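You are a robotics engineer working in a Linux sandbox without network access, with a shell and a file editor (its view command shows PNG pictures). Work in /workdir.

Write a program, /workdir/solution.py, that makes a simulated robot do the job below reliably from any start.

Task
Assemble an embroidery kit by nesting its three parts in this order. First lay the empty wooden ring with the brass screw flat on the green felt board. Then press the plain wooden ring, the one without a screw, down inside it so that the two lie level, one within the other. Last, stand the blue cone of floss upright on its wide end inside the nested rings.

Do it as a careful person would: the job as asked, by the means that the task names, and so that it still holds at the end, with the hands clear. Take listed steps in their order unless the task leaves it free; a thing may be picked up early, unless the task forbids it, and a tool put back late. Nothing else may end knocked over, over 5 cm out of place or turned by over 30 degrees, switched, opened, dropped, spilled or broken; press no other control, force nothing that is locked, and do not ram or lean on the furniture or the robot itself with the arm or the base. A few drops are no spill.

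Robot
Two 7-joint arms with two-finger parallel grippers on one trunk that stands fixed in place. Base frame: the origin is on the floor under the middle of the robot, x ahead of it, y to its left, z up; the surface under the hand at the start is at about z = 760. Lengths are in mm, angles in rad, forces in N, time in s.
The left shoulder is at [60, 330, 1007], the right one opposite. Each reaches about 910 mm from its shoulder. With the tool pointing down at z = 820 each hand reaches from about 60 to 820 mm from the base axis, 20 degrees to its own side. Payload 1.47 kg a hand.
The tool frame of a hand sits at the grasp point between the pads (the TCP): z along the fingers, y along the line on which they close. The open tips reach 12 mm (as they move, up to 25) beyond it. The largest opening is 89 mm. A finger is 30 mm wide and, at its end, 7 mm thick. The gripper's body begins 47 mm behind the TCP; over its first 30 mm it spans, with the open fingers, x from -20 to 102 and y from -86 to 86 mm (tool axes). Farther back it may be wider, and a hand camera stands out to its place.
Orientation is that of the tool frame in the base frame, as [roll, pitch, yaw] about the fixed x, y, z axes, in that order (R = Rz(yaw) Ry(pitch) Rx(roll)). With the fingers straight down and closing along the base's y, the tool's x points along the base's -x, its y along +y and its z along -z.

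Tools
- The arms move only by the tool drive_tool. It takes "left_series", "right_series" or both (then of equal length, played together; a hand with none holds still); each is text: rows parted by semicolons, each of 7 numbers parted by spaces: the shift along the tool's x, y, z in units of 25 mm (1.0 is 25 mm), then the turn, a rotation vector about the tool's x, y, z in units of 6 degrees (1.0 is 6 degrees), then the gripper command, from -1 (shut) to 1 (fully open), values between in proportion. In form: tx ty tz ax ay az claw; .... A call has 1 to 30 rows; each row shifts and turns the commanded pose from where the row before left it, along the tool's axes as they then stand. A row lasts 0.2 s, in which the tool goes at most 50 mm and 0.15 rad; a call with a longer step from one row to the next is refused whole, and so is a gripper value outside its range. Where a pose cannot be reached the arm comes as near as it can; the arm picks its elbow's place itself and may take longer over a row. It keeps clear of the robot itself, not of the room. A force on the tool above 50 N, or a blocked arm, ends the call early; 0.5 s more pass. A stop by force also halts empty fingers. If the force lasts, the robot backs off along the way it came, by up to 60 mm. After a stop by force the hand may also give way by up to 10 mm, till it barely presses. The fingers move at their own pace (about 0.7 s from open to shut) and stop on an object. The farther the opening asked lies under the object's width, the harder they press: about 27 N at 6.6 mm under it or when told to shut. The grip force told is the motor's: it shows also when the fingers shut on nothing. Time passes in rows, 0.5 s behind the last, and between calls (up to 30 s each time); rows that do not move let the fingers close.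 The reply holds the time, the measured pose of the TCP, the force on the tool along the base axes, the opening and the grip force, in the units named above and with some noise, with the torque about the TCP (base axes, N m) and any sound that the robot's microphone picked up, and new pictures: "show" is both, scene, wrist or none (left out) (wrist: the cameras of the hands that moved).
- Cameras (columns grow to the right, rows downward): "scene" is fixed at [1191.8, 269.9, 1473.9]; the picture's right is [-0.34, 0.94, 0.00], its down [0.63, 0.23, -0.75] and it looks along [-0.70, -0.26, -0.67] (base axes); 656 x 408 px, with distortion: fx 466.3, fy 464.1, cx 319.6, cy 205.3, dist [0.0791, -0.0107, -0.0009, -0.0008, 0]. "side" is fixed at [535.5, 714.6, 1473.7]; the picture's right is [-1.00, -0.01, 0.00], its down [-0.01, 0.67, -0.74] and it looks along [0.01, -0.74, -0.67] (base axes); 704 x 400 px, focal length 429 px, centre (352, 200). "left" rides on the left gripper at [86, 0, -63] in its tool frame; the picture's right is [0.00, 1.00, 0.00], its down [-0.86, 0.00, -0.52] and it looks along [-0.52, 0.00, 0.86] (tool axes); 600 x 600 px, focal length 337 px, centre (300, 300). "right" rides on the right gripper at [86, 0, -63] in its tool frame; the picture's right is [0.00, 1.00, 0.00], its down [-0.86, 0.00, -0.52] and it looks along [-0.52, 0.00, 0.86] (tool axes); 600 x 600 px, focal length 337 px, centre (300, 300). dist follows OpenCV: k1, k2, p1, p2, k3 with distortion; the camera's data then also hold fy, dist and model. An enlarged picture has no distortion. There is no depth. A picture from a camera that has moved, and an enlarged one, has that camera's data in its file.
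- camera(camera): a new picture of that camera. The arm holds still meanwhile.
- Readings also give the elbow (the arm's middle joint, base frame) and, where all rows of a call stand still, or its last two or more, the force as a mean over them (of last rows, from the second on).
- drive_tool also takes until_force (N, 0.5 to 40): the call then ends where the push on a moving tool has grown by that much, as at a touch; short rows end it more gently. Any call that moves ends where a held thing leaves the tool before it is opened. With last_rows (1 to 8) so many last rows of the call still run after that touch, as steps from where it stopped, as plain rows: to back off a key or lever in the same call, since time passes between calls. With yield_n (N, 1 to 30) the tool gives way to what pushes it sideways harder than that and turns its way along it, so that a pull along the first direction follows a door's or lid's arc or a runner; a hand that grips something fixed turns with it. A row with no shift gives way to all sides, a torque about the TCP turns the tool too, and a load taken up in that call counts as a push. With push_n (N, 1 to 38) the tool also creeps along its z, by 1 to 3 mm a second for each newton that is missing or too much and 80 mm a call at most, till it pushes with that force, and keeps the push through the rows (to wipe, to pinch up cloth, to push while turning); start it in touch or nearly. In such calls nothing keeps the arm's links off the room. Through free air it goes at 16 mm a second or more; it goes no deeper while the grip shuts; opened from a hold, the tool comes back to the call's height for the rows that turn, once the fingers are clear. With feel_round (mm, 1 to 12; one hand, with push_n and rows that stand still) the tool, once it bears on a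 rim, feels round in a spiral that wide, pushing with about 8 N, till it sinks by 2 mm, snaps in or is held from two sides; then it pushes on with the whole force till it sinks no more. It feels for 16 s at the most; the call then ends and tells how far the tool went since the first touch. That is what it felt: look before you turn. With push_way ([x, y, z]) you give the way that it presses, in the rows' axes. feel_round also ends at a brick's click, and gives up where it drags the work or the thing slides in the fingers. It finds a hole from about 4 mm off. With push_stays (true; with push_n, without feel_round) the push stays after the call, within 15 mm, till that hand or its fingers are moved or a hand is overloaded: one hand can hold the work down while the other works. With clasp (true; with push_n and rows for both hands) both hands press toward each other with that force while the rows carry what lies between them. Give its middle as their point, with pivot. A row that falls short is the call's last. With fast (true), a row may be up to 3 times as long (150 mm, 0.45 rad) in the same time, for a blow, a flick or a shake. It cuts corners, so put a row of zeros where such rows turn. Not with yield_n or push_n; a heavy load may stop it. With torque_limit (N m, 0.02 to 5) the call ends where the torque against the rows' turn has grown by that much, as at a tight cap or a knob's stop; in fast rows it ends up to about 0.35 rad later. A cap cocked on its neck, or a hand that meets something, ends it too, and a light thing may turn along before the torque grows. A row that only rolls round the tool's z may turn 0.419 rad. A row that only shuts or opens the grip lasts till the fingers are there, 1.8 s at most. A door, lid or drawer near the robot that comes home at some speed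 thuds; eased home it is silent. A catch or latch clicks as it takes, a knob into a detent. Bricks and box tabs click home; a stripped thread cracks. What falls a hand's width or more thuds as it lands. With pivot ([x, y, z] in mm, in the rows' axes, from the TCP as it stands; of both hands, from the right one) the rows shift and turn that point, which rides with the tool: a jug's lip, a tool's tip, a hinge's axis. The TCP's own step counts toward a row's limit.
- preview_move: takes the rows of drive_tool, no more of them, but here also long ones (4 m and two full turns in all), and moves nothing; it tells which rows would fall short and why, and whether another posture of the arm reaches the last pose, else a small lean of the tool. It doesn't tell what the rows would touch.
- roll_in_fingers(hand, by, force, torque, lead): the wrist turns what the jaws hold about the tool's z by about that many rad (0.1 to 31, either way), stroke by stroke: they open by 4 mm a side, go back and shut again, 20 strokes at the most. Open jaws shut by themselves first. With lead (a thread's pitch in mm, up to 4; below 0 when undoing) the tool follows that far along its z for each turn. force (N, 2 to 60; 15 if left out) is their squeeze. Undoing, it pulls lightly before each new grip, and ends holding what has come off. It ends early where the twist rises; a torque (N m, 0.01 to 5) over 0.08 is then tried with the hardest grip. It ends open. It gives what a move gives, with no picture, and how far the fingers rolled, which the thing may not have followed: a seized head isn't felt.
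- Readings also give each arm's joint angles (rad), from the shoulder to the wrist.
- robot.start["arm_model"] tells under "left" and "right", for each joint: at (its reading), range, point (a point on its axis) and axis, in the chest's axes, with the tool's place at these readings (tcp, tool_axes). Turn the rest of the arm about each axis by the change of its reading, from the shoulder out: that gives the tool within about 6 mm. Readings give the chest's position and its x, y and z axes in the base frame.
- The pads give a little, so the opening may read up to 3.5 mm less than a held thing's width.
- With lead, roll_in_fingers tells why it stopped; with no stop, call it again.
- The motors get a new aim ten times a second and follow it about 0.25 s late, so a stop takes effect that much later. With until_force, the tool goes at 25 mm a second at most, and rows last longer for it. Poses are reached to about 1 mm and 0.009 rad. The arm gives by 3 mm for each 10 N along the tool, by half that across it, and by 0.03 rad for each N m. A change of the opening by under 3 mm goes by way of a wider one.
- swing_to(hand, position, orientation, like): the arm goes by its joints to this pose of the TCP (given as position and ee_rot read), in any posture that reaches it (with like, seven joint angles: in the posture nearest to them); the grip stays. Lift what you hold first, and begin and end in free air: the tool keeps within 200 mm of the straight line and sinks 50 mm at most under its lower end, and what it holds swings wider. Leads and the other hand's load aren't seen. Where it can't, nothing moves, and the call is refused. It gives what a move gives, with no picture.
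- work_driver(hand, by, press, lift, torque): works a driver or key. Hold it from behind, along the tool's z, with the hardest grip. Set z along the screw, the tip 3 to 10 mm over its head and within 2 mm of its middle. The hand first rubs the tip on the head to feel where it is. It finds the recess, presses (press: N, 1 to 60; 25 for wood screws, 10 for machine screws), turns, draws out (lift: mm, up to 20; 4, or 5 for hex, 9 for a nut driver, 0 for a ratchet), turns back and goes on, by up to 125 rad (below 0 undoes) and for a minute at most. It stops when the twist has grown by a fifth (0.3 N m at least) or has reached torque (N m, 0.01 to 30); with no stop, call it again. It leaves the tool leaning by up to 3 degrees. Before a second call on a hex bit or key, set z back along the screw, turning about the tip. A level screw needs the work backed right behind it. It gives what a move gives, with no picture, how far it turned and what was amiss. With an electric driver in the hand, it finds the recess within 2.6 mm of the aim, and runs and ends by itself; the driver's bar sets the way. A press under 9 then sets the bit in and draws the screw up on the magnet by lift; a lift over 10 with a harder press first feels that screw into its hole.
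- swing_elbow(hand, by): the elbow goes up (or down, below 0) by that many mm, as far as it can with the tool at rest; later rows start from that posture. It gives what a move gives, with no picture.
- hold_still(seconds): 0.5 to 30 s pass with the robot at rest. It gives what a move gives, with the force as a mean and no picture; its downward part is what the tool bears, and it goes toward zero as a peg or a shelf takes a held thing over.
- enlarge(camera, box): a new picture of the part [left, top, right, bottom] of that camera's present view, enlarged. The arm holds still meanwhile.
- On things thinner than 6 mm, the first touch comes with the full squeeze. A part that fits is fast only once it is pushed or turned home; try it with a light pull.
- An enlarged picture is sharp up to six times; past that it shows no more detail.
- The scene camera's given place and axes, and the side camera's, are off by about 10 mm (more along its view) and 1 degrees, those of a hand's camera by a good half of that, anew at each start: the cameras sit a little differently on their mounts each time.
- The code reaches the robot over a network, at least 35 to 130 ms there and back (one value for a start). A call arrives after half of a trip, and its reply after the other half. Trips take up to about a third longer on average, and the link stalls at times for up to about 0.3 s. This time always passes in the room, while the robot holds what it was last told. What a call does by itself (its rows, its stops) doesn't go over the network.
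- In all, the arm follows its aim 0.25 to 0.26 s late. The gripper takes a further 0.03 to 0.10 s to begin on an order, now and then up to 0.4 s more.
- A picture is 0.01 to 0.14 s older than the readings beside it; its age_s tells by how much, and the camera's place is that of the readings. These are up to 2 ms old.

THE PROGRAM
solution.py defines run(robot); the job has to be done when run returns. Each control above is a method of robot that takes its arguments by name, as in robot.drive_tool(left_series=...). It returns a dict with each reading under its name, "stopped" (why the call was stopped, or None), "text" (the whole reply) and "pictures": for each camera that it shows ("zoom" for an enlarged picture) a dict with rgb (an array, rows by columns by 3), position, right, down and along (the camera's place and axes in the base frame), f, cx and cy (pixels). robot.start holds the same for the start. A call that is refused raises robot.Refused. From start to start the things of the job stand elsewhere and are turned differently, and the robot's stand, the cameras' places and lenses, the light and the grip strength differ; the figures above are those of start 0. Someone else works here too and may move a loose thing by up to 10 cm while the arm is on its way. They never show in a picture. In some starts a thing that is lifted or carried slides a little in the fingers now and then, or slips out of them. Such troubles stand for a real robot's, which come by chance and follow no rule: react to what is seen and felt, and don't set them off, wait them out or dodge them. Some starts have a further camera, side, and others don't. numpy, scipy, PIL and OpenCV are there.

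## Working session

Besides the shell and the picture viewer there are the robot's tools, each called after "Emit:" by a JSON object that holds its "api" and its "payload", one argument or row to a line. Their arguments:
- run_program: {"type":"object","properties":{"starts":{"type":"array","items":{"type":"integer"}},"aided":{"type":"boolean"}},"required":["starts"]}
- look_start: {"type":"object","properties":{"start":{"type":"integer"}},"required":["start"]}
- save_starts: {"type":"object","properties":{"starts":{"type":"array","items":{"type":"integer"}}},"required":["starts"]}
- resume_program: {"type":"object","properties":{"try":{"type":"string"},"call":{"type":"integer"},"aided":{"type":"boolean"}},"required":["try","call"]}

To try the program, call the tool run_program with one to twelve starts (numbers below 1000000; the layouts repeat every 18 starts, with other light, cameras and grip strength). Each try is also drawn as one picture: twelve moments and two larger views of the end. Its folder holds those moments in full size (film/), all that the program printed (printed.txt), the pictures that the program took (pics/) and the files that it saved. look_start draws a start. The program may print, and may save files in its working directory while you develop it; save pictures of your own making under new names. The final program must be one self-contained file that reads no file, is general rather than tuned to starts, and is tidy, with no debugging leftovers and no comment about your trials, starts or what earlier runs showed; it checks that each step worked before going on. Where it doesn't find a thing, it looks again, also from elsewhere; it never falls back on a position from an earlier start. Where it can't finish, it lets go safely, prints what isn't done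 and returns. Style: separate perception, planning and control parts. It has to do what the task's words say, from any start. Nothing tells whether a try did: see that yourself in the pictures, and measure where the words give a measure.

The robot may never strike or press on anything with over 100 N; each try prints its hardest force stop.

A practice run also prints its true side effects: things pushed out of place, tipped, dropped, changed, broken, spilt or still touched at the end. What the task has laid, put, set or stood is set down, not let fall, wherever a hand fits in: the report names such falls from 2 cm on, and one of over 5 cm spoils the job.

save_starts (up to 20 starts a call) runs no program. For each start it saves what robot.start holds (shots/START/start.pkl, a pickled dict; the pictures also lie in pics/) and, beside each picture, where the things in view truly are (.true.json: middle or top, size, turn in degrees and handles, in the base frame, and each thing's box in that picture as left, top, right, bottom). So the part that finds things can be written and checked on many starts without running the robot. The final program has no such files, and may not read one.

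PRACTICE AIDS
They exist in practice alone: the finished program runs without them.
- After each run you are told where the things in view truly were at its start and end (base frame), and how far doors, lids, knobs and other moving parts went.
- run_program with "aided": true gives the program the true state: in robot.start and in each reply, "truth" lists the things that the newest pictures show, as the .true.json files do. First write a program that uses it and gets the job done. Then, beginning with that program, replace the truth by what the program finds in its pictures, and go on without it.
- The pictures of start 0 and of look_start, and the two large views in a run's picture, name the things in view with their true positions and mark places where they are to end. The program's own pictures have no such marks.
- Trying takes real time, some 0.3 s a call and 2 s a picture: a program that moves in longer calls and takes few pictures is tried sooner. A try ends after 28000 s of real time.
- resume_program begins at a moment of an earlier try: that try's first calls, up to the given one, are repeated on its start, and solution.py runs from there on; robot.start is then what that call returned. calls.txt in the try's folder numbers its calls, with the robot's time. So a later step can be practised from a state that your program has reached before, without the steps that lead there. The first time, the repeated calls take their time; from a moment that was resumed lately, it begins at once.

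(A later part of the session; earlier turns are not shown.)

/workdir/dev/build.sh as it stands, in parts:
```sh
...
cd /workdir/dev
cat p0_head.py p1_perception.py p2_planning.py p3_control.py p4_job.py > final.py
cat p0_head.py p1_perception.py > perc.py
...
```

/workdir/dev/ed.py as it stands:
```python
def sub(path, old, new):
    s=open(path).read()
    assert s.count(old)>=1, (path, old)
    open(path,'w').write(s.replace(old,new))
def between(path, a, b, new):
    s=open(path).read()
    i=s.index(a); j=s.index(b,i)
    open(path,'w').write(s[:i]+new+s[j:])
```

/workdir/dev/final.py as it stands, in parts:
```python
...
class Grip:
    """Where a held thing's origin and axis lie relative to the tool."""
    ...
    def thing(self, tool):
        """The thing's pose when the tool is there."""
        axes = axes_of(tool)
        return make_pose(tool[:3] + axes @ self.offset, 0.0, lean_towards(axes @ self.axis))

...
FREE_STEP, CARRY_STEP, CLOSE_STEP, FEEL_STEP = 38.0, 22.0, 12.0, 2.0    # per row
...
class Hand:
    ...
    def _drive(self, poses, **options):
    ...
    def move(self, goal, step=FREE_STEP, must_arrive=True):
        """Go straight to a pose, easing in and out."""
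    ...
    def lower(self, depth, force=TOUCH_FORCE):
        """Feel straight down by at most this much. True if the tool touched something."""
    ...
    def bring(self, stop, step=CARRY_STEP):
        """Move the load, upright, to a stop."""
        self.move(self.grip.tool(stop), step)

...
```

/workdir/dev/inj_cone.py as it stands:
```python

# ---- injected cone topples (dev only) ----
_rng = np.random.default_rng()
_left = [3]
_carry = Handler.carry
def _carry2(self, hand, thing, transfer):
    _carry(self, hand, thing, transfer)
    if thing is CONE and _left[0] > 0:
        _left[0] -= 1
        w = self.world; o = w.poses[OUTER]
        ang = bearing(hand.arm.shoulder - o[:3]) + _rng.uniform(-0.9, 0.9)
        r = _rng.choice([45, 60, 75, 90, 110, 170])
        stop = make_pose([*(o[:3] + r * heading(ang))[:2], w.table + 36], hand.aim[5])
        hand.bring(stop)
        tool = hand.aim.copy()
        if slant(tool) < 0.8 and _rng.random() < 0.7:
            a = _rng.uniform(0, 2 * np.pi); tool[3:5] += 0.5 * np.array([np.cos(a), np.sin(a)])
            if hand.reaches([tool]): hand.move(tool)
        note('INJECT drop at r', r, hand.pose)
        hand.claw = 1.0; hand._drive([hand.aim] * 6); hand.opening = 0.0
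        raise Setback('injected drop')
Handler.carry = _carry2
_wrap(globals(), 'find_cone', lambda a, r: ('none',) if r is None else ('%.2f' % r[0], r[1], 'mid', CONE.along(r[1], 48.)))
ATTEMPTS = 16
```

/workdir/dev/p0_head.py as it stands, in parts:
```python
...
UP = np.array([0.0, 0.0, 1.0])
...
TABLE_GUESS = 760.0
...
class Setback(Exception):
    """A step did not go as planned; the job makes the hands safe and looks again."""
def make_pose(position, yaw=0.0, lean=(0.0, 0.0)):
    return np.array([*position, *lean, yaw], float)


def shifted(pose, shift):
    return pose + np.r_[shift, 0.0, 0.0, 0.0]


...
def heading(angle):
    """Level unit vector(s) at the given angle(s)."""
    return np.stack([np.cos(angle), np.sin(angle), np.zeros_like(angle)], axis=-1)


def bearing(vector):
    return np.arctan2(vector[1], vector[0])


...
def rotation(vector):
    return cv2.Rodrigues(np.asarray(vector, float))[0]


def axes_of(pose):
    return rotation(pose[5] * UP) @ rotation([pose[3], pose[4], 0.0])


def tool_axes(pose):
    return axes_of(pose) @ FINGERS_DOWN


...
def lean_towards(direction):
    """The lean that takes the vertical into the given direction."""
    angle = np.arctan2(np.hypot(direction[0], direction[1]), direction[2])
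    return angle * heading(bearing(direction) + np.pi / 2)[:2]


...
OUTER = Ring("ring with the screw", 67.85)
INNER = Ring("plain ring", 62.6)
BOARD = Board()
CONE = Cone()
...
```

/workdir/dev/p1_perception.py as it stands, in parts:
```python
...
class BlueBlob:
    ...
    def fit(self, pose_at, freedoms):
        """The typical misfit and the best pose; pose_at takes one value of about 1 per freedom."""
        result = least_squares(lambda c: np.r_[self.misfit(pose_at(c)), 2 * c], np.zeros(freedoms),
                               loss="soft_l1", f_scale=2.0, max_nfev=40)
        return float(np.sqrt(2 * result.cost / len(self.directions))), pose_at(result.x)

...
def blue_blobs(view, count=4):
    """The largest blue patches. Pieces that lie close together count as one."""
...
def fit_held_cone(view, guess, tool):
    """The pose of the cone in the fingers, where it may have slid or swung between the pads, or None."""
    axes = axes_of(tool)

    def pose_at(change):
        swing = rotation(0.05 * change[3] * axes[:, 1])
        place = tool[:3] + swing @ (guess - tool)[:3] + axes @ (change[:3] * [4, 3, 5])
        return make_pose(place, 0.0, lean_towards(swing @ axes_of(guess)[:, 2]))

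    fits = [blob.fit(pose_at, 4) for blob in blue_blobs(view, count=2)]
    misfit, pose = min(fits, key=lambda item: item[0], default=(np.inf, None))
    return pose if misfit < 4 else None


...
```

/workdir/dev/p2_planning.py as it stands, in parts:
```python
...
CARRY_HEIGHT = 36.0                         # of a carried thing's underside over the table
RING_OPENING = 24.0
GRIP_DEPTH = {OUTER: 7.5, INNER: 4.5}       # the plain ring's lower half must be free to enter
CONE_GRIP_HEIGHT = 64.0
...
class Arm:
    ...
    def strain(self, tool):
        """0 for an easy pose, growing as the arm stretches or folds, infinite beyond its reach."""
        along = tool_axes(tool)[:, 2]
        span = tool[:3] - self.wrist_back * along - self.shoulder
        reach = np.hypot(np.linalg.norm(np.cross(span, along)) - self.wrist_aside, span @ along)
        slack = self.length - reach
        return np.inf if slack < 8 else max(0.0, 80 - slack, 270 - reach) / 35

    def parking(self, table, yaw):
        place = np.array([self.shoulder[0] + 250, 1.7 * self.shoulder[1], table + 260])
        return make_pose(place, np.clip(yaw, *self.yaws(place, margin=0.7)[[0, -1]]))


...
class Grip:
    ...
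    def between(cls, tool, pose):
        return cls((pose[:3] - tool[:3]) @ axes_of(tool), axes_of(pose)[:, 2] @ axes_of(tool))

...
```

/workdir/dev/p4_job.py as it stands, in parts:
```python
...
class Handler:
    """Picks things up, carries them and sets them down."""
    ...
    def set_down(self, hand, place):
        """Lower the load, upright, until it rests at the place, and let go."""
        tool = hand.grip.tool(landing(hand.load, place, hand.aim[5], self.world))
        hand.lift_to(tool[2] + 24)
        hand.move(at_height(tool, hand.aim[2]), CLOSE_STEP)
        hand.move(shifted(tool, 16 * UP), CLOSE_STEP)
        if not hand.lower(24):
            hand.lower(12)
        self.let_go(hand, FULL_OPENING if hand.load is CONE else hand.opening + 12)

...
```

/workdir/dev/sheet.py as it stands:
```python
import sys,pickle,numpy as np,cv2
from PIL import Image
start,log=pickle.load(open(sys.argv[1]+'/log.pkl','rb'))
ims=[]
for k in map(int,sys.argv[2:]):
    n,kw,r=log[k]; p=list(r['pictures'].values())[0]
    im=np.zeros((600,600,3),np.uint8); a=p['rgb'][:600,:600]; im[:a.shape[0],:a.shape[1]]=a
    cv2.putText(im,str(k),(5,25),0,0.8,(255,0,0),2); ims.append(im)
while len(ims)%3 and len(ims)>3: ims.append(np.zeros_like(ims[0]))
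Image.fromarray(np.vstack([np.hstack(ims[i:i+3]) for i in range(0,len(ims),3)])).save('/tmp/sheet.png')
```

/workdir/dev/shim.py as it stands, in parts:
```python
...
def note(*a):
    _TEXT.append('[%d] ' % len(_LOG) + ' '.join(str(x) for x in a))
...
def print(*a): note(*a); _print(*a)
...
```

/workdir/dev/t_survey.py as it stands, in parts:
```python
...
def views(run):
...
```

Emit:
{"api": "run_program", "payload": {
  "starts": [1,5],
  "aided": true
}}

```text
start 1: the program ran to its end; ended at 861 s after 543 calls; force stops 0; side effects: cone blue tipped; cone blue on the floor; cone blue was dropped, not set down; picture: runs/013_start1/film.png
truly, at the start (base frame, mm): outer hoop ring middle [538.0, 441.0, 765.0], turned 51.0 degrees; felt bead board middle [464.0, -28.0, 764.0], turned -20.0 degrees; inner hoop ring middle [448.0, -283.0, 765.0], turned 31.0 degrees; outer ring top [520.0, 411.0, 760.0], turned 51.0 degrees; floss cone middle [726.0, 358.0, 808.0], turned -149.0 degrees; outer ring screw middle [466.0, 463.0, 765.0], turned to 0.0 degrees (shut 0.0, open 2880.0); outer ring half middle [493.0, 377.0, 765.0], turned to 0.0 degrees (shut 0.0, open 3.0); linen cloth middle [786.0, 184.0, 764.0]; tiger embroidery hoop middle [814.0, 152.0, 767.0], turned -90.0 degrees
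truly, at the end (base frame, mm): outer hoop ring middle [479.0, 3.0, 773.0], turned 57.0 degrees; felt bead board middle [464.0, -28.0, 764.0], turned -20.0 degrees; inner hoop ring middle [464.0, -30.0, 773.0], turned 36.0 degrees; outer ring top [464.0, -29.0, 768.0], turned 57.0 degrees; winder crank middle [684.0, -630.0, 823.0], turned to 0.0 degrees (shut 0.0, open 360.0)
truly, parts that move: outer ring screw turns from 0 (shut) to 2880 (open) degrees: 0 at the start, 0 to 0 on the way, 0 at the end; outer ring half turns from 0 (shut) to 3 (open) degrees: 0 at the start, 0 to 0 on the way, 0 at the end; winder crank turns from 0 (shut) to 360 (open) degrees: 0 at the start, 0 to 0 on the way, 0 at the end; hoop thumb screw turns from -360 (shut) to 360 (open) degrees: -0 at the start, -0 to -0 on the way, -0 at the end; winder chuck turns from 0 (shut) to 360 (open) degrees: 0 at the start, 0 to 0 on the way, 0 at the end; iron heat dial turns from 0 (shut) to 270 (open) degrees: 0 at the start, 0 to 0 on the way, 0 at the end; practice hoop screw turns from -360 (shut) to 0 (open) degrees: 0 at the start, 0 to 0 on the way, 0 at the end; press ram slides from -1 (shut) to 31 (open) mm: 0 at the start, 0 to 0 on the way, 0 at the end
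Setback: the plain ring is no longer where it was
Setback: injected drop
Setback: injected drop
Setback: the blue cone is not to be seen
Setback: the blue cone is not to be seen
Setback: the blue cone is not to be seen
Setback: the blue cone is not to be seen
Setback: the blue cone is not to be seen
Setback: the blue cone is not to be seen
Setback: the blue cone is not to be seen
Setback: the blue cone is not to be seen
Setback: the blue cone is not to be seen
Setback: the blue cone is not to be seen
Not done: stand the cone inside the rings

start 5: the program ran to its end; ended at 367 s after 187 calls; force stops 0; side effects: none; picture: runs/013_start5/film.png
truly, at the start (base frame, mm): outer hoop ring middle [430.0, 170.0, 765.0], turned -22.0 degrees; felt bead board middle [570.0, -20.0, 764.0], turned -90.0 degrees; inner hoop ring middle [403.0, -379.0, 765.0], turned -128.0 degrees; outer ring top [396.0, 179.0, 760.0], turned -22.0 degrees; floss cone middle [684.0, 371.0, 808.0], turned 25.0 degrees; outer ring screw middle [430.0, 246.0, 765.0], turned to 0.0 degrees (shut 0.0, open 2880.0); outer ring half middle [356.0, 195.0, 765.0], turned to 0.0 degrees (shut 0.0, open 3.0)
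truly, at the end (base frame, mm): outer hoop ring middle [605.0, -30.0, 773.0], turned -25.0 degrees; felt bead board middle [571.0, -19.0, 764.0], turned -90.0 degrees; inner hoop ring middle [571.0, -20.0, 773.0], turned -124.0 degrees; outer ring top [571.0, -20.0, 768.0], turned -25.0 degrees; floss cone middle [571.0, -13.0, 816.0], turned 37.0 degrees; winder crank middle [634.0, -630.0, 823.0], turned to 0.0 degrees (shut 0.0, open 360.0); winder chuck middle [665.0, -530.0, 806.0], turned to 0.0 degrees (shut 0.0, open 360.0); floss cone middle [665.0, -420.0, 824.0], turned -90.0 degrees
truly, parts that move: outer ring screw turns from 0 (shut) to 2880 (open) degrees: 0 at the start, 0 to 0 on the way, 0 at the end; outer ring half turns from 0 (shut) to 3 (open) degrees: 0 at the start, 0 to 0 on the way, 0 at the end; winder crank turns from 0 (shut) to 360 (open) degrees: 0 at the start, 0 to 0 on the way, 0 at the end; winder chuck turns from 0 (shut) to 360 (open) degrees: 0 at the start, 0 to 0 on the way, 0 at the end; hoop thumb screw turns from -360 (shut) to 360 (open) degrees: -0 at the start, -0 to -0 on the way, -0 at the end; practice hoop screw turns from -360 (shut) to 0 (open) degrees: 0 at the start, 0 to 0 on the way, 0 at the end
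Setback: injected drop
Setback: injected drop
Setback: injected drop
Setback: the right hand did not arrive: out of reach
Setback: the right hand did not arrive: out of reach
The kit is assembled.
```

```bash
cd /workdir; cat > dev/nt.sh <<'E'
#!/bin/bash
# nt.sh RUN FROM TO : compact notes
awk -v a=$2 -v b=$3 '{k=substr($1,2)+0} k>=a && k<=b' /workdir/runs/$1/notes.txt | sed "s/'felt[^']*'//; s/'ring (\([^']*\))'/O/; s/'plain[^']*'/I/; s/{'B.*'C'/{C/; s/{'B.*}//; s/array//g; s/  */ /g; s/screw [0-9None]*//" | cut -c1-200
E
chmod +x dev/nt.sh; dev/nt.sh 013_start1 110 185; echo; dev/nt.sh 013_start5 100 190
```

```text
[110] find_cone none
[110] survey plain [, O, I, 'blue (726.7 357.6 759.9 s0.000)']  {C: [726, 358, 808]}
[114] find_cone 0.93 [726.31 359.48 759.9 0. 0. 0. ] mid [726.31 359.48 807.9 ]
[114] survey blue ['blue (726.3 359.5 759.9 s0.000)', , O, I]  {C: [726, 358, 808]}
[115] plan left blue cone (([726.31, 359.48, 823.9 , 0. , -0.3 , -1.01]), 2, ([464.21, -27.82, 831.9 , -0. , -0.3 , -1.1 ]))
[117] find_cone 0.46 [725.79 360.22 759.9 0. 0. 0. ] mid [725.79 360.22 807.9 ]
[119] lower left False [726.7 360.5 823.8] tips 811.3
[120] open_to left 40.8
[122] check_grip (726.9 360.8 795.3 s0.001) off [-19.13 0.83 -62.25] axis [ 0.29 -0. 0.96] gap 40.8
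[125] INJECT drop at r 45 [462.5 16.7 861.1 -0. -0.3 -1.09]
[126] Setback: injected drop
[131] find_cone 1.89 [464.91 -11.65 794.06 0. 1.71 4.72] mid [465.07 -59.16 787.25]
[131] survey felt [, 'blue (464.9 -11.7 794.1 s1.713)', O, I]  {C: [464, -55, 789, 93]}
[134] find_cone 1.85 [464.58 -12.4 794.41 0. 1.72 4.72] mid [464.92 -59.89 787.39]
[134] survey blue [, 'blue (464.6 -12.4 794.4 s1.718)', O, I]  {C: [464, -55, 789, 93]}
[135] plan right blue cone (([464.95, -63.84, 794.11, 0. , 1.05, -1.56]), 2, ([464.39, -22.2 , 818.83, -0. , -0.67, -1.59]))
[137] find_cone 1.41 [464.9 -5.02 793.36 0. 1.62 4.72] mid [465.11 -52.96 790.86]
[139] lower right False [464.2 -55.5 795. ] tips 775.5
[140] open_to right 43.7
[142] check_grip (464.3 -5.2 844.7 s1.614) off [-23.38 0.27 -44.71] axis [ 0.54 -0. 0.84] gap 43.7
[147] INJECT drop at r 90 [377.1 -1.5 844.8 0.42 -0.3 -1.6 ]
[148] Setback: injected drop
[152] find_cone none
[152] survey felt [, O, I]  {C: [283, 268, 20, 95]}
[155] find_cone none
[155] survey blue [, O, I]  {C: [283, 268, 20, 95]}
[158] find_cone none
[158] find_cone none
[161] find_cone none
[164] find_cone none
[167] find_cone none
[171] find_cone none
[174] find_cone none
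[178] find_cone none
[181] find_cone none
[184] find_cone none

[100] plan left blue cone (([683.92, 370.86, 823.9 , 0. , -0.3 , 0.98]), 2, ([570.07, -20.36, 831.9 , -0. , -0.3 , 0.99]))
[102] find_cone 0.45 [683.43 370.28 759.9 0. 0. 0. ] mid [683.43 370.28 807.9 ]
[104] lower left False [682.6 370.6 825.3] tips 812.8
[105] open_to left 40.5
[107] check_grip (682.9 370.0 793.6 s0.003) off [-19.36 0.12 -62.78] axis [ 0.3 -0. 0.96] gap 40.5
[110] INJECT drop at r 60 [539.4 31.1 860.3 -0. -0.3 0.99]
[111] Setback: injected drop
[116] find_cone 1.36 [543.86 31.54 777.73 -0.03 -0.07 0. ] mid [540.43 32.98 825.59]
[116] survey felt [, 'blue (543.9 31.5 777.7 s0.077)', O, I]  {C: [541, 32, 826]}
[119] find_cone 1.44 [538.91 32. 767.9 0. 0. 0. ] mid [538.91 32. 815.9 ]
[119] survey blue [, 'blue (538.9 32.0 767.9 s0.000)', O, I]  {C: [541, 32, 826]}
[120] plan right blue cone (([538.91, 32. , 831.9 , 0. , -0.3 , -3.81]), 2, ([570.27, -20.77, 831.9 , -0. , -0.3 , -3.84]))
[122] find_cone 1.17 [541.75 30.26 777.95 -0.02 -0.02 0. ] mid [540.98 31.18 825.93]
[124] lower right False [542.2 30.3 832.5] tips 820.1
[125] open_to right 43.0
[127] check_grip (541.8 30.2 804.7 s0.022) off [-16.14 0.06 -52.83] axis [ 0.32 -0.01 0.95] gap 43.0
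[132] INJECT drop at r 60 [561. -80.3 852.2 -0.41 -0.62 -3.85]
[133] Setback: injected drop
[137] find_cone 1.11 [558.12 -51.84 767.9 0. 0. 0. ] mid [558.12 -51.84 815.9 ]
[137] survey felt [, 'blue (558.1 -51.8 767.9 s0.000)', O, I]  {C: [557, -51, 816]}
[140] find_cone 1.31 [557.91 -52.08 767.9 0. 0. 0. ] mid [557.91 -52.08 815.9 ]
[140] survey blue [, 'blue (557.9 -52.1 767.9 s0.000)', O, I]  {C: [557, -51, 816]}
[141] plan right blue cone (([557.91, -52.08, 831.9 , 0. , -0.3 , -3.74]), 2, ([570.1 , -20. , 831.9 , -0. , -0.3 , -3.84]))
[143] find_cone 0.42 [558.34 -52.11 767.9 0. 0. 0. ] mid [558.34 -52.11 815.9 ]
[145] lower right False [558.8 -52. 830.6] tips 818.1
[146] open_to right 40.8
[148] check_grip (559.3 -51.6 795.8 s0.008) off [-18.84 -0.64 -59.97] axis [0.3 0. 0.95] gap 40.8
[153] INJECT drop at r 90 [491.1 -65.9 858.5 0.32 0.08 -3.84]
[154] Setback: injected drop
[158] find_cone none
[158] survey felt [, O, I]  {C: [495, -165, 780, 95]}
[161] find_cone 1.04 [ 494.14 -115.94 780.46 0. 1.61 4.72] mid [ 494.53 -163.9 778.62]
[161] survey blue [, 'blue (494.1 -115.9 780.5 s1.609)', O, I]  {C: [495, -165, 780, 95]}
[164] find_cone 0.97 [ 495.58 -115.95 783.41 0. 1.63 4.71] mid [ 495.47 -163.86 780.53]
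[164] survey blue [, 'blue (495.6 -115.9 783.4 s1.631)', O, I]  {C: [495, -165, 780, 95]}
[165] plan right blue cone (([ 495.46, -167.85, 788.9 , 0. , -0.35, -4.71]), 2, ([564.85, -13.45, 819.38, 0. , 1.28, -4.04]))
[167] find_cone 0.94 [ 496.09 -117.09 785.72 0. 1.66 4.7 ] mid [ 495.27 -164.88 781.32]
[169] lower right False [ 495. -169.5 789. ] tips 769.4
[170] open_to right 42.4
[172] check_grip (496.9 -116.6 841.7 s1.658) off [ 48.13 -1.2 -22.8 ] axis [-0.97 0.01 0.26] gap 42.4
[175] check_grip (574.2 -26.7 838.9 s0.054) off [ 4.98 0.65 -19.16] axis [-0.98 0.01 0.21] gap 42.4
[175] line_up held (574.2 -26.7 838.9 s0.054) goal (570.2 -20.1 773.5 s0.008) (131, 144) {C: [570, -21, 845, 1]}
[177] Setback: the right hand did not arrive: out of reach
[179] check_grip (572.4 -20.2 810.5 s0.012) off [ 4.65 1.26 -18.68] axis [-0.98 0.01 0.19] gap 42.4
[180] Setback: the right hand did not arrive: out of reach
[181] lower right True [564.1 -3.8 818.5] tips 795.0
[186] find_cone 0.83 [572.36 -14.04 767.9 0. 0. 0. ] mid [572.36 -14.04 815.9 ]
[186] survey felt [, 'blue (572.4 -14.0 767.9 s0.000)', O, I]  {C: [571, -13, 816]}
[187] The kit is assembled.
[187] cpu 51
```

View /workdir/runs/013_start5/film.png

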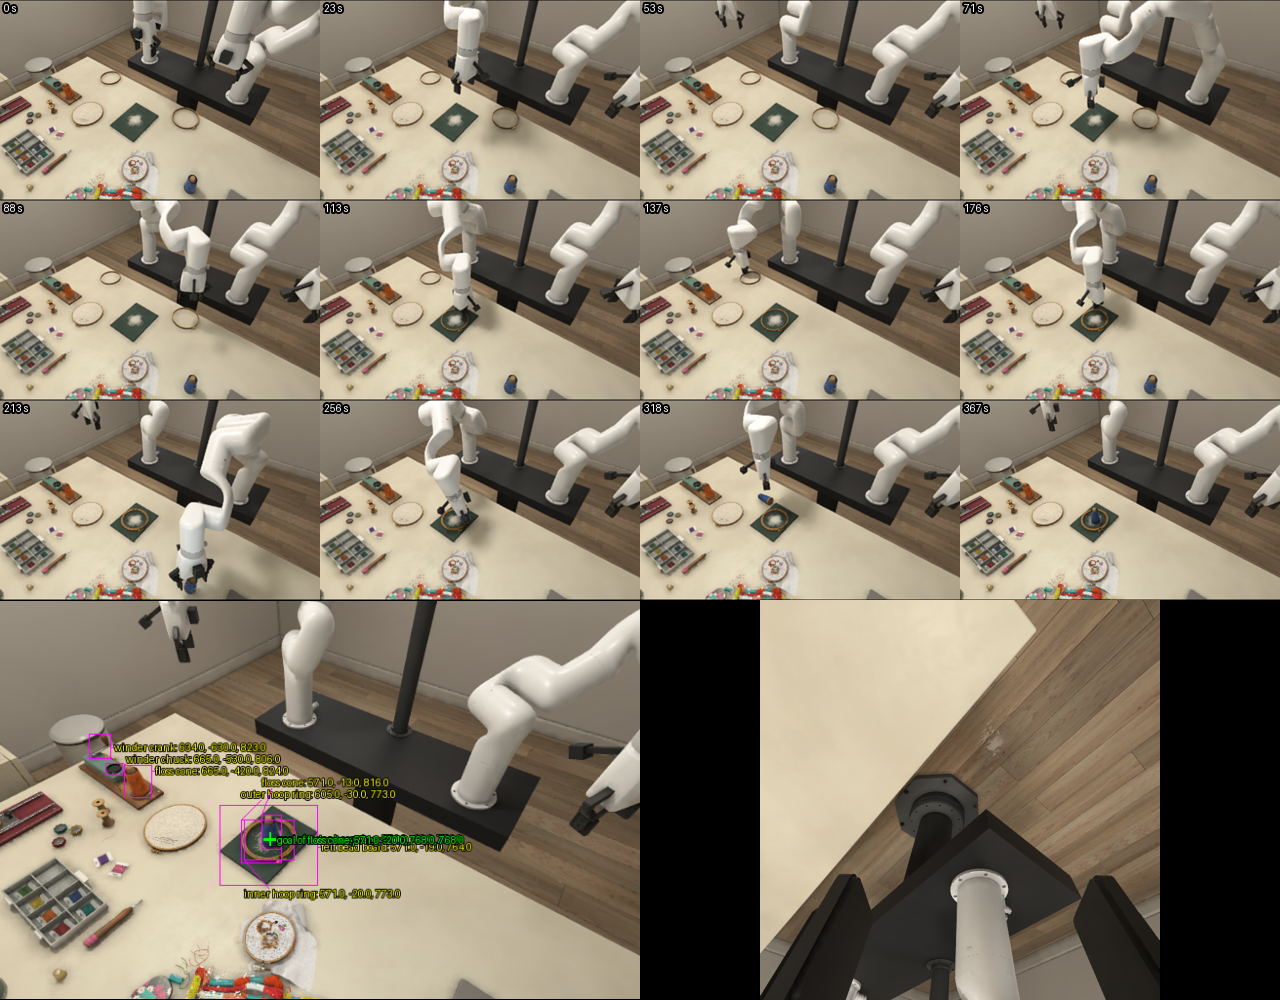

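```bash
cd /workdir/dev; python3 sheet.py ../runs/013_start5 171 174 178; python3 -c "
from PIL import Image; Image.open('/tmp/sheet.png').resize((1350,450)).save('/tmp/sheet.png')
import pickle,numpy as np
s,l=pickle.load(open('../runs/013_start5/log.pkl','rb'))
for k in range(172,183):
    n,kw,r=l[k]
    if n=='drive_tool': print(k,r['right_position'],r['right_ee_rot'],r['right_wrist_force'],r['right_finger_gap'],r['right_joint angles'],r['right_elbow'],r['text'][:80] if 'short' in r['text'] else '')
print(s['arm_model']['right']['range'])
"
```

```text
172 [488.9, -108.9, 849.2] [3.079, -1.305, -0.841] [0.3, 0.5, -0.3] 42.4 [0.654, 0.611, 0.346, 1.984, -1.304, 1.649, 2.623] [214.9, -188.6, 1219.3] 
173 [564.2, -12.7, 848.7] [3.08, -1.304, -0.843] [0.1, -0.2, 0.5] 42.4 [0.764, 0.927, 0.286, 1.421, -1.354, 1.73, 2.396] [242.6, -134.1, 1142.0] 
175 [559.0, -5.9, 847.9] [3.096, -1.361, -0.859] [-0.6, -0.2, -0.7] 42.4 [0.806, 0.969, 0.267, 1.382, -1.37, 1.777, 2.409] [236.4, -126.1, 1131.7] 
176 [561.9, -5.7, 818.3] [3.11, -1.389, -0.89] [-14.7, -6.7, 45.7] 42.4 [0.833, 1.07, 0.236, 1.299, -1.372, 1.787, 2.429] [241.5, -113.8, 1103.8] 
177 [562.7, -5.7, 818.7] [3.121, -1.375, -0.887] [-0.7, -1.4, 16.7] 42.4 [0.806, 1.054, 0.267, 1.325, -1.393, 1.782, 2.436] [246.9, -116.7, 1107.8] 
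179 [563.0, -4.8, 818.2] [3.123, -1.393, -0.892] [-5.8, -4.1, 40.7] 42.4 [0.819, 1.072, 0.257, 1.304, -1.396, 1.794, 2.433] [244.6, -113.4, 1101.2] 
180 [564.1, -3.8, 818.5] [3.131, -1.396, -0.9] [-0.7, -1.0, 2.5] 42.4 [0.826, 1.075, 0.246, 1.297, -1.391, 1.794, 2.433] [242.9, -114.9, 1101.7] 
181 [564.0, -3.8, 817.4] [3.131, -1.396, -0.902] [0.8, -0.4, 0.5] 66.8 [0.827, 1.077, 0.246, 1.295, -1.391, 1.792, 2.433] [239.7, -112.3, 1099.8] 
182 [564.2, -4.9, 900.1] [3.129, -1.396, -0.9] [-0.6, 0.5, 0.4] 66.8 [0.824, 0.897, 0.246, 1.379, -1.372, 1.817, 2.34] [227.5, -130.0, 1149.9] 
[[-3.05433, 3.05433], [-2.02458, 2.05949], [-3.05433, 3.05433], [-0.05236, 3.15905], [-3.05433, 3.05433], [-1.65806, 3.10669], [-3.05433, 3.05433]]
```

View /tmp/sheet.png

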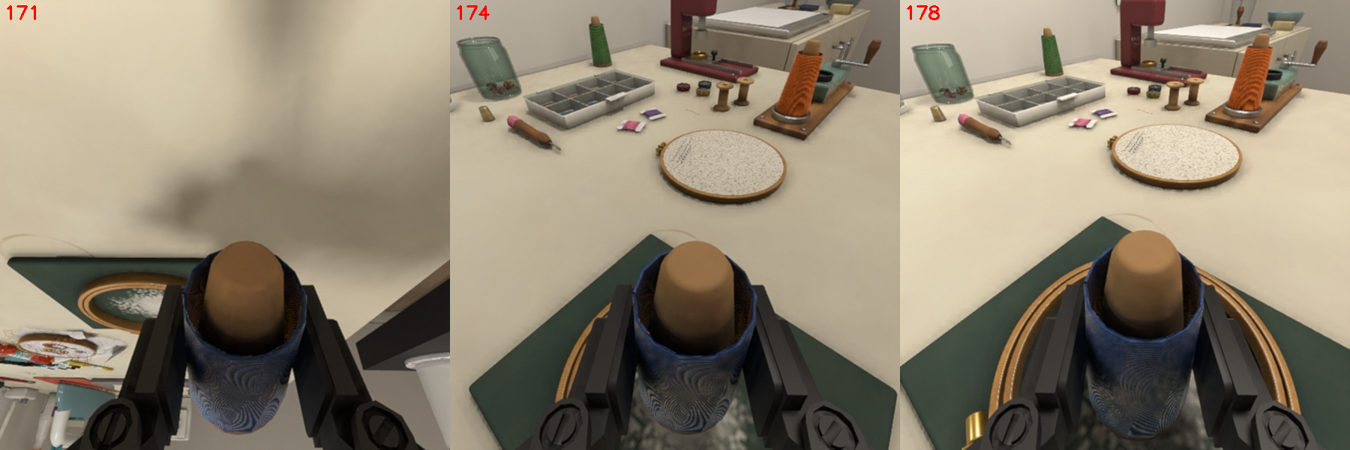

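```bash
cd /workdir/dev; cat > t_held.py <<'E'
import sys,glob,re; from t_survey import *
for run in sorted(glob.glob('../runs/01[123]_start*')):
    G={}
    for l in open(run+'/notes.txt'):
        m=re.match(r'\[(\d+)\] check_grip .* off \[(.*?)\] axis \[(.*?)\] gap (.*)',l)
        if m and float(m[4])>20: G[int(m[1])-1]=Grip(np.array(m[2].split(),float),np.array(m[3].split(),float))
    out=[];prev=None
    for k,side,v,tool,gap,T,board in views(run):
        if k not in G: prev=None; continue
        g=prev or G[k]; prev=g; guess=g.thing(tool); axes=axes_of(tool)
        def pose_at(change):
            swing = rotation(0.05 * change[3] * axes[:, 1])
            place = tool[:3] + swing @ (guess - tool)[:3] + axes @ (change[:3] * [4, 3, 5])
            return make_pose(place, 0.0, lean_towards(swing @ axes_of(guess)[:, 2]))
        f=min([b.fit(pose_at,4) for b in blue_blobs(v,2)],key=lambda x:x[0])
        out.append('%d: %.2f d%.0f a%.2f |'%(k,f[0],np.linalg.norm((f[1]-guess)[:3]),np.linalg.norm(axes_of(f[1])[:,2]-axes_of(guess)[:,2])))
    print(run[-7:],*out)
E
python3 t_held.py
```

```text
_start8 108: 0.28 d0 a0.00 | 111: 0.26 d1 a0.02 |
_start0 105: 0.18 d0 a0.00 | 108: 0.24 d1 a0.00 |
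start12 106: 0.16 d1 a0.00 | 133: 0.16 d1 a0.01 | 136: 0.24 d3 a0.01 |
start14 106: 0.20 d1 a0.00 | 109: 0.30 d1 a0.00 |
start15 107: 0.24 d0 a0.00 | 111: 1.42 d1 a0.01 | 113: 0.26 d0 a0.01 | 137: 0.24 d0 a0.01 | 141: 0.31 d1 a0.02 | 143: 0.87 d1 a0.00 | 167: 0.25 d0 a0.00 | 171: 0.22 d0 a0.01 |
start17 110: 0.25 d0 a0.00 | 113: 0.21 d1 a0.00 |
_start2 123: 0.16 d1 a0.00 | 126: 0.30 d2 a0.01 |
_start3 106: 0.25 d0 a0.00 | 134: 0.24 d0 a0.00 | 137: 0.25 d2 a0.01 |
_start4 103: 0.23 d2 a0.01 | 106: 0.34 d2 a0.01 |
_start1 121: 0.22 d0 a0.00 | 141: 0.18 d0 a0.00 |
_start5 106: 0.19 d0 a0.00 | 126: 0.19 d0 a0.00 | 147: 0.12 d0 a0.00 | 171: 0.23 d0 a0.00 | 174: 2.90 d43 a0.05 | 178: 2.52 d40 a0.04 |
```

```bash
cd /workdir/dev; python3 - <<'E'
from ed import *
p='p1_perception.py'
sub(p,'''    """The pose of the cone in the fingers, where it may have slid or swung between the pads, or None."""''',
'''    """The pose of the cone in the fingers: the guess, unless it is clearly seen to have slid or swung."""''')
sub(p,"    return pose if misfit < 4 else None\n","    return pose if misfit < 1.0 else guess\n")
p='p2_planning.py'
between(p,'        along = tool_axes(tool)[:, 2]\n        span','    def parking','''        lean = rotation([*lean_towards(axes_of(tool)[:, 2]), 0.0])
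        outward = heading(bearing(tool[:3] - self.shoulder))
        wrist = tool[:3] + lean @ (self.wrist_back * UP - self.wrist_aside * outward)
        reach = np.linalg.norm(wrist - self.shoulder)
        if reach > self.length - 8 or wrist[2] < TABLE_GUESS + WRIST_CLEARANCE:
            return np.inf
        return max(0.0, reach + 80 - self.length, 270 - reach) / 35

''')
sub(p,'infinite beyond its reach."""','infinite if it cannot be taken."""')
sub(p,'RING_OPENING = 24.0\n','WRIST_CLEARANCE = 95.0                      # of the wrist\'s middle over the table\nRING_OPENING = 24.0\n')
p='p4_job.py'
sub(p,'''        hand.move(shifted(tool, 16 * UP), CLOSE_STEP)
        if not hand.lower(24):
            hand.lower(12)
''','''        if not any(hand.lower(depth) for depth in (hand.aim[2] - tool[2] + 8, 12)):
            raise Setback(f"the {hand.load.name} does not come to rest")
''')
E
cat > inj_ring.py <<'E'

# ---- injected ring drops (dev only) ----
_rng = np.random.default_rng()
_left = {OUTER: 2, INNER: 4}
_carry = Handler.carry
def _carry2(self, hand, thing, transfer):
    _carry(self, hand, thing, transfer)
    if thing is not CONE and _left[thing] > 0:
        _left[thing] -= 1
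        w = self.world; o = w.poses[BOARD]
        ang = np.sign(hand.arm.shoulder[1]) * np.pi / 2 + _rng.uniform(-0.4, 0.4)
        r = _rng.choice([30, 60, 90, 130] if thing is OUTER else [5, 12, 30, 60, 100, 130])
        hand.bring(make_pose([*(o[:3] + r * heading(ang))[:2], w.table + 41], hand.aim[5]))
        note('INJECT drop at r', r, hand.pose)
        hand.claw = -0.5; hand._drive([hand.aim] * 6); hand.opening = 0.0
        raise Setback('injected drop')
Handler.carry = _carry2
ATTEMPTS = 16
E
sed -i 's/ang = bearing(hand.arm.shoulder - o\[:3\]) + _rng.uniform(-0.9, 0.9)/ang = np.sign(hand.arm.shoulder[1]) * _rng.uniform(0.9, 1.7)/' inj_cone.py
./build.sh shim.py inj_ring.py
```

```text
(no output)
```

Emit:
{"api": "run_program", "payload": {
  "starts": [7,9,16],
  "aided": true
}}

```text
start 7: the program ran to its end; ended at 398 s after 240 calls; force stops 0; side effects: none; picture: runs/014_start7/film.png
truly, at the start (base frame, mm): outer hoop ring middle [502.0, 228.0, 765.0], turned 28.0 degrees; felt bead board middle [529.0, -43.0, 764.0], turned 171.0 degrees; inner hoop ring middle [546.0, -300.0, 765.0], turned 86.0 degrees; outer ring top [474.0, 207.0, 760.0], turned 28.0 degrees; floss cone middle [727.0, 271.0, 808.0], turned 114.0 degrees; outer ring screw middle [444.0, 276.0, 765.0], turned to 0.0 degrees (shut 0.0, open 2880.0); outer ring half middle [436.0, 186.0, 765.0], turned to 0.0 degrees (shut 0.0, open 3.0); practice hoop middle [790.0, -298.0, 765.0], turned -70.0 degrees; practice hoop screw middle [867.0, -278.0, 765.0], turned to 0.0 degrees (shut -360.0, open 0.0); floss cone middle [765.0, -470.0, 824.0], turned -90.0 degrees
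truly, at the end (base frame, mm): outer hoop ring middle [549.0, -17.0, 773.0], turned 40.0 degrees; felt bead board middle [529.0, -43.0, 764.0], turned 171.0 degrees; inner hoop ring middle [525.0, -42.0, 773.0], turned 95.0 degrees; outer ring top [526.0, -43.0, 768.0], turned 40.0 degrees; floss cone middle [527.0, -42.0, 816.0], turned 122.0 degrees
truly, parts that move: outer ring screw turns from 0 (shut) to 2880 (open) degrees: 0 at the start, 0 to 0 on the way, 0 at the end; outer ring half turns from 0 (shut) to 3 (open) degrees: 0 at the start, 0 to 0 on the way, 0 at the end; practice hoop screw turns from -360 (shut) to 0 (open) degrees: 0 at the start, 0 to 0 on the way, 0 at the end; hoop thumb screw turns from -360 (shut) to 360 (open) degrees: -0 at the start, -0 to -0 on the way, -0 at the end; winder crank turns from 0 (shut) to 360 (open) degrees: 0 at the start, 0 to 0 on the way, 0 at the end
Setback: injected drop
Setback: injected drop
Setback: injected drop
Setback: injected drop
Setback: injected drop
Setback: injected drop
The kit is assembled.

start 9: the program ran to its end; ended at 327 s after 185 calls; force stops 0; side effects: none; picture: runs/014_start9/film.png
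truly, at the start (base frame, mm): outer hoop ring middle [516.0, 152.0, 765.0], turned -24.0 degrees; felt bead board middle [507.0, -112.0, 764.0], turned -93.0 degrees; inner hoop ring middle [490.0, -458.0, 765.0], turned -145.0 degrees; outer ring top [482.0, 162.0, 760.0], turned -24.0 degrees; floss cone middle [670.0, 308.0, 808.0], turned -102.0 degrees; outer ring screw middle [519.0, 227.0, 765.0], turned to 0.0 degrees (shut 0.0, open 2880.0); outer ring half middle [442.0, 180.0, 765.0], turned to 0.0 degrees (shut 0.0, open 3.0); linen square middle [780.0, 545.0, 773.0]; wool pressing mat middle [775.0, 550.0, 766.0], turned -89.0 degrees; butter floss skein middle [842.0, 204.0, 766.0], turned -90.0 degrees; linen cloth middle [786.0, 84.0, 764.0]
truly, at the end (base frame, mm): outer hoop ring middle [543.0, -118.0, 773.0], turned -18.0 degrees; felt bead board middle [507.0, -112.0, 764.0], turned -93.0 degrees; inner hoop ring middle [509.0, -112.0, 773.0], turned -144.0 degrees; outer ring top [508.0, -112.0, 768.0], turned -18.0 degrees; floss cone middle [508.0, -111.0, 816.0], turned -115.0 degrees
truly, parts that move: outer ring screw turns from 0 (shut) to 2880 (open) degrees: 0 at the start, 0 to 0 on the way, 0 at the end; outer ring half turns from 0 (shut) to 3 (open) degrees: 0 at the start, 0 to 0 on the way, 0 at the end; practice hoop screw turns from -360 (shut) to 0 (open) degrees: 0 at the start, 0 to 0 on the way, 0 at the end; hoop thumb screw turns from -360 (shut) to 360 (open) degrees: -0 at the start, -0 to -0 on the way, -0 at the end; winder chuck turns from 0 (shut) to 360 (open) degrees: 0 at the start, 0 to 0 on the way, 0 at the end; winder crank turns from 0 (shut) to 360 (open) degrees: 0 at the start, 0 to 0 on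 the way, 0 at the end
Setback: injected drop
Setback: injected drop
Setback: injected drop
Setback: injected drop
The kit is assembled.

start 16: the program ran to its end; ended at 510 s after 293 calls; force stops 0; side effects: none; picture: runs/014_start16/film.png
truly, at the start (base frame, mm): outer hoop ring middle [633.0, 168.0, 765.0], turned -75.0 degrees; felt bead board middle [548.0, 7.0, 764.0], turned -92.0 degrees; inner hoop ring middle [493.0, -386.0, 765.0], turned -17.0 degrees; outer ring top [619.0, 201.0, 760.0], turned -75.0 degrees; floss cone middle [780.0, 401.0, 808.0], turned -112.0 degrees; outer ring half middle [607.0, 243.0, 765.0], turned to 0.0 degrees (shut 0.0, open 3.0); outer ring screw middle [693.0, 214.0, 765.0], turned to 0.0 degrees (shut 0.0, open 2880.0)
truly, at the end (base frame, mm): outer hoop ring middle [555.0, -27.0, 773.0], turned -87.0 degrees; felt bead board middle [548.0, 7.0, 764.0], turned -92.0 degrees; inner hoop ring middle [548.0, 8.0, 773.0], turned -5.0 degrees; outer ring top [548.0, 7.0, 768.0], turned -87.0 degrees; floss cone middle [548.0, 8.0, 816.0], turned -111.0 degrees
truly, parts that move: outer ring half turns from 0 (shut) to 3 (open) degrees: 0 at the start, 0 to 0 on the way, 0 at the end; outer ring screw turns from 0 (shut) to 2880 (open) degrees: 0 at the start, 0 to 0 on the way, 0 at the end; hoop thumb screw turns from -360 (shut) to 360 (open) degrees: -0 at the start, -0 to -0 on the way, -0 at the end; practice hoop screw turns from -360 (shut) to 0 (open) degrees: 0 at the start, 0 to 0 on the way, 0 at the end; winder chuck turns from 0 (shut) to 360 (open) degrees: 0 at the start, 0 to 0 on the way, 0 at the end; winder crank turns from 0 (shut) to 360 (open)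 degrees: 0 at the start, 0 to 0 on the way, 0 at the end
Setback: the ring with the screw has left the fingers
Setback: the ring with the screw has left the fingers
Setback: injected drop
Setback: the ring with the screw has left the fingers
Setback: injected drop
Setback: the plain ring has left the fingers
Setback: injected drop
Setback: injected drop
Setback: injected drop
The kit is assembled.
```

```bash
cd /workdir; for s in 7 16; do echo == $s; grep -E "INJECT|survey (ring|plain)|Setback|STOPPED|open_to|try_ins" runs/014_start$s/notes.txt | sed "s/'felt[^']*'//; s/'blue[^']*'//; s/'B': [^]]*\], //; s/, 'C'.*//; s/  */ /g; s/; the commanded.*//" | cut -c1-175; done
```

```text
== 7
[35] survey ring ['ring (473.9 206.3 765.1 s0.001)', , ] screw 116 {'I': [546, -300, 765], 'O': [474, 207, 760]
[42] open_to left 5.5
[47] INJECT drop at r 60 [452.5 9.2 822.7 0. -0. 1.68]
[48] Setback: injected drop
[56] survey ring [, 'ring (509.4 18.4 772.6 s0.000)', ] screw 118 {'I': [546, -300, 765], 'O': [510, 18, 768]
[63] open_to right 5.3
[68] INJECT drop at r 60 [ 457.6 -101.1 823. -0. 0. -1.59]
[69] Setback: injected drop
[76] survey ring [, 'ring (522.1 -101.6 772.7 s0.002)', ] screw 124 {'I': [546, -300, 765], 'O': [523, -102, 768]
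[83] open_to right 5.5
[95] survey ring [, 'ring (527.6 -41.3 772.8 s0.001)', ] screw 128 {'I': [546, -300, 765], 'O': [528, -42, 768]
[98] survey plain ['plain(545.4 -299.4 765.0 s0.001)', , 'ring (527.6 -41.3 772.8 s0.001)', ] screw 128 {'I': [546, -300, 765], 'O': [528, -42, 768]
[105] open_to right 6.1
[110] INJECT drop at r 130 [ 458.2 -183.4 826.2 -0. 0. -1.39]
[111] Setback: injected drop
[118] survey plain [, 'ring (527.4 -41.4 773.0 s0.001)', 'plain(516.6 -173.4 773.9 s0.145)', ] screw 128 {'I': [517, -174, 774, 8], 'O': [528, -42, 768]
[125] open_to right 6.2
[130] INJECT drop at r 30 [477.3 -79.3 825.8 -0.04 -0.14 -1.39]
[131] Setback: injected drop
[138] survey plain [, 'ring (527.5 -41.5 773.1 s0.003)', 'plain(535.8 -70.7 782.9 s0.003)', ] screw 128 {'I': [536, -71, 783], 'O': [528, -42, 768]
[145] open_to right 6.2
[150] INJECT drop at r 12 [466.3 -66.8 825.8 -0.01 0.01 -1.38]
[151] Setback: injected drop
[158] survey plain [, 'ring (527.6 -41.6 772.8 s0.002)', 'plain(525.5 -54.3 782.9 s0.093)', ] screw 128 {'I': [526, -55, 783, 6], 'O': [528, -42, 768]
[165] open_to right 6.0
[170] INJECT drop at r 5 [467. -60.5 826.1 0.03 0.08 -1.39]
[171] Setback: injected drop
[178] survey plain [, 'ring (527.5 -42.0 772.8 s0.002)', 'plain(526.4 -46.3 778.6 s0.072)', ] screw 128 {'I': [527, -46, 781, 7], 'O': [528, -42, 768]
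[185] open_to right 6.0
[193] try_insertion True outer (525.4 -42.5 772.6 s0.003) held (524.9 -41.5 779.7 s0.001)
[199] survey plain [, 'ring (525.1 -43.3 772.6 s0.011)', 'plain(523.9 -41.8 774.3 s0.009)', ] screw 126 {'I': [524, -42, 773], 'O': [525, -43, 768]
[214] survey plain [, 'ring (525.1 -43.0 773.0 s0.011)', 'plain(524.4 -41.3 774.6 s0.008)', ] screw 126 {'I': [525, -42, 773], 'O': [526, -43, 768]
[227] open_to left 41.0
== 16
[25] survey ring ['ring (619.3 200.7 765.2 s0.002)', , ] screw 12 {'I': [493, -386, 765], 'O': [619, 201, 760]
[32] open_to left 5.4
[36] STOPPED stopped in row 10 (left hand): the held thing left the tool
[36] Setback: the ring with the screw has left the fingers
[43] survey ring [, 'ring (595.2 149.4 769.5 s0.061)', ] screw 14 {'I': [493, -386, 765], 'O': [595, 149, 764]
[50] open_to left 5.8
[55] STOPPED stopped in row 9 (left hand): the held thing left the tool
[55] Setback: the ring with the screw has left the fingers
[62] survey ring [, 'ring (552.9 45.7 773.8 s0.009)', ] screw 10 {'I': [493, -386, 765], 'O': [552, 46, 768]
[69] open_to left 5.5
[74] INJECT drop at r 130 [535.2 145.5 823.4 0. 0.01 1.29]
[75] Setback: injected drop
[82] survey ring [, 'ring (598.1 126.1 770.3 s0.079)', ] screw 6 {'I': [493, -386, 765], 'O': [598, 126, 765]
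[89] open_to left 5.2
[93] STOPPED stopped in row 10 (left hand): the held thing left the tool
[93] Setback: the ring with the screw has left the fingers
[100] survey ring [, 'ring (568.1 55.1 773.7 s0.007)', ] screw 4 {'I': [493, -386, 765], 'O': [568, 55, 768]
[107] open_to left 5.7
[119] survey ring [, 'ring (548.2 7.3 774.0 s0.010)', ] screw 0.0 {'I': [493, -386, 765], 'O': [548, 7, 768]
[132] survey plain ['plain(493.4 -387.0 765.3 s0.007)', , 'ring (548.2 7.3 774.0 s0.010)', ] screw 0.0 {'I': [493, -386, 765], 'O': [548, 7, 768]
[139] open_to right 6.1
[144] INJECT drop at r 100 [498.7 -78.8 824.6 0. -0.01 -1.79]
[145] Setback: injected drop
[154] survey plain [, 'ring (548.4 7.4 773.8 s0.009)', 'plain(557.5 -90.1 775.9 s0.174)', ] screw 0.0 {'I': [557, -89, 776, 10], 'O': [548, 7, 768]
[161] open_to right 5.8
[165] STOPPED stopped in row 9 (right hand): the held thing left the tool
[165] Setback: the plain ring has left the fingers
[174] survey plain [, 'ring (548.3 6.4 773.8 s0.000)', 'plain(548.9 -42.5 781.1 s0.212)', ] screw 2 {'I': [548, -41, 780, 12], 'O': [548, 7, 768]
[181] open_to right 5.1
[186] INJECT drop at r 5 [486.8 4.9 826.7 0.03 -0.28 -1.6 ]
[187] Setback: injected drop
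[195] survey plain [, 'ring (548.5 7.8 773.4 s0.004)', 'plain(550.1 5.2 780.1 s0.113)', ] screw 0.0 {'I': [549, 5, 780, 6], 'O': [548, 8, 768]
[202] open_to left 6.2
[207] INJECT drop at r 12 [498.4 -12.6 824. 0. -0.11 2.07]
[208] Setback: injected drop
[215] survey plain [, 'ring (548.2 7.7 773.3 s0.007)', 'plain(550.4 18.0 783.0 s0.138)', ] screw 0.0 {'I': [550, 18, 782, 8], 'O': [548, 8, 768]
[222] open_to left 6.1
[227] INJECT drop at r 12 [491.2 14. 825.6 0.03 0.14 1.68]
[228] Setback: injected drop
[235] survey plain [, 'ring (548.1 7.7 774.1 s0.011)', 'plain(554.6 21.5 784.3 s0.017)', ] screw 0.0 {'I': [554, 21, 783], 'O': [548, 7, 768]
[242] open_to left 5.9
[250] try_insertion True outer (548.2 7.9 773.1 s0.003) held (548.5 7.7 778.3 s0.006)
[256] survey plain [, 'ring (547.9 7.7 774.0 s0.011)', 'plain(548.0 8.0 773.5 s0.005)', ] screw 0.0 {'I': [548, 8, 773], 'O': [548, 8, 768]
[271] survey plain [, 'ring (548.3 7.5 774.1 s0.011)', 'plain(548.3 7.8 773.8 s0.005)', ] screw 0.0 {'I': [548, 8, 773], 'O': [548, 7, 768]
[280] open_to left 40.8
```

```bash
cd /workdir/dev; python3 - <<'E'
import pickle
s,l=pickle.load(open('../runs/014_start16/log.pkl','rb'))
for k in (31,32,34,35,53,54,91,92,163,164):
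    n,kw,r=l[k]
    if n!='drive_tool': continue
    side='left' if 'left_series' in kw else 'right'
    print(k,len(kw[side+'_series'].split(';')),r['clock'],r[side+'_position'],r[side+'_finger_gap'],r[side+'_gripper_force'],r[side+'_wrist_force'],(r['stopped'] or '')[:40],[x for x in r['text'].split('\n') if 'sound' in x.lower()])
E
sed -n 2,12p ../runs/014_start16/notes.txt | cut -c1-160 | grep -v survey;  awk '{k=substr($1,2)+0} k>=120 && k<=132' ../runs/014_start16/notes.txt | cut -c1-200
```

```text
31 1 67.0 [552.5, 209.9, 787.1] 5.4 27.5 [0.5, -0.2, 0.3]  []
32 8 69.2 [552.0, 209.3, 823.5] 5.4 26.9 [-0.2, 0.8, -0.2]  []
34 3 70.7 [552.0, 208.1, 823.4] 5.4 26.7 [-0.2, 0.3, 1.2]  []
35 14 73.2 [503.7, 77.4, 823.3] 0.0 22.4 [-1.6, -1.0, -0.7] stopped in row 10 (left hand): the held  []
53 11 99.1 [484.0, 23.8, 823.2] 5.8 27.6 [0.0, 0.1, -0.3]  []
54 10 101.5 [498.4, 144.2, 824.2] 0.2 23.0 [0.1, 0.9, 0.9] stopped in row 9 (left hand): the held t []
91 3 152.9 [532.9, 141.6, 822.7] 5.2 26.7 [0.6, -0.6, 0.0]  []
92 10 155.7 [482.2, 23.7, 822.6] 0.0 23.2 [0.1, -0.2, -0.5] stopped in row 10 (left hand): the held  []
163 8 285.7 [494.8, -77.3, 826.0] 4.6 26.2 [0.4, 0.1, -0.1]  []
164 9 288.2 [485.8, 23.0, 825.6] 0.0 23.0 [0.5, -0.1, 0.1] stopped in row 9 (right hand): the held  []
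[16] solve_mount [ 2.74 -3.08 -4.63] [-0.72 -0.08  0.4 ] board [548.52   6.92 759.8    0.     0.     1.53] misfit 0.18 [160, 145, 157]
[26] plan left ring with the screw (array([551.97, 209.27, 787.38,   0.  ,   0.  ,   1.44]), 2, array([481.1 ,  12.95, 795.15,   0.  ,   0.  ,   1.48]))
[31] lower left False [552.5 209.9 787.1] tips 761.9
[32] open_to left 5.4
[34] check_grip (619.5 202.0 800.8 s0.008) off [  0.96 -67.94 -22.46] axis [-0.    0.01  1.  ] gap 5.4
[36] STOPPED stopped in row 10 (left hand): the held thing left the tool; the commanded pose is now the measured one
[36] Setback: the ring with the screw has left the fingers
[129] solve_mount [-5.81  5.72  6.85] [-0.31 -0.29  0.39] board [548.6    5.94 759.8    0.     0.     1.53] misfit 0.14 [152, 148, 154]
[132] survey plain ['plain(493.4 -387.0 765.3 s0.007)', 'felt (548.6 5.9 759.8 s0.000)', 'ring (548.2 7.3 774.0 s0.010)', 'blue (780.2 400.8 759.8 s0.000)'] screw 0.0 {'B': [548, 7, 764], 'I': [493, -
```

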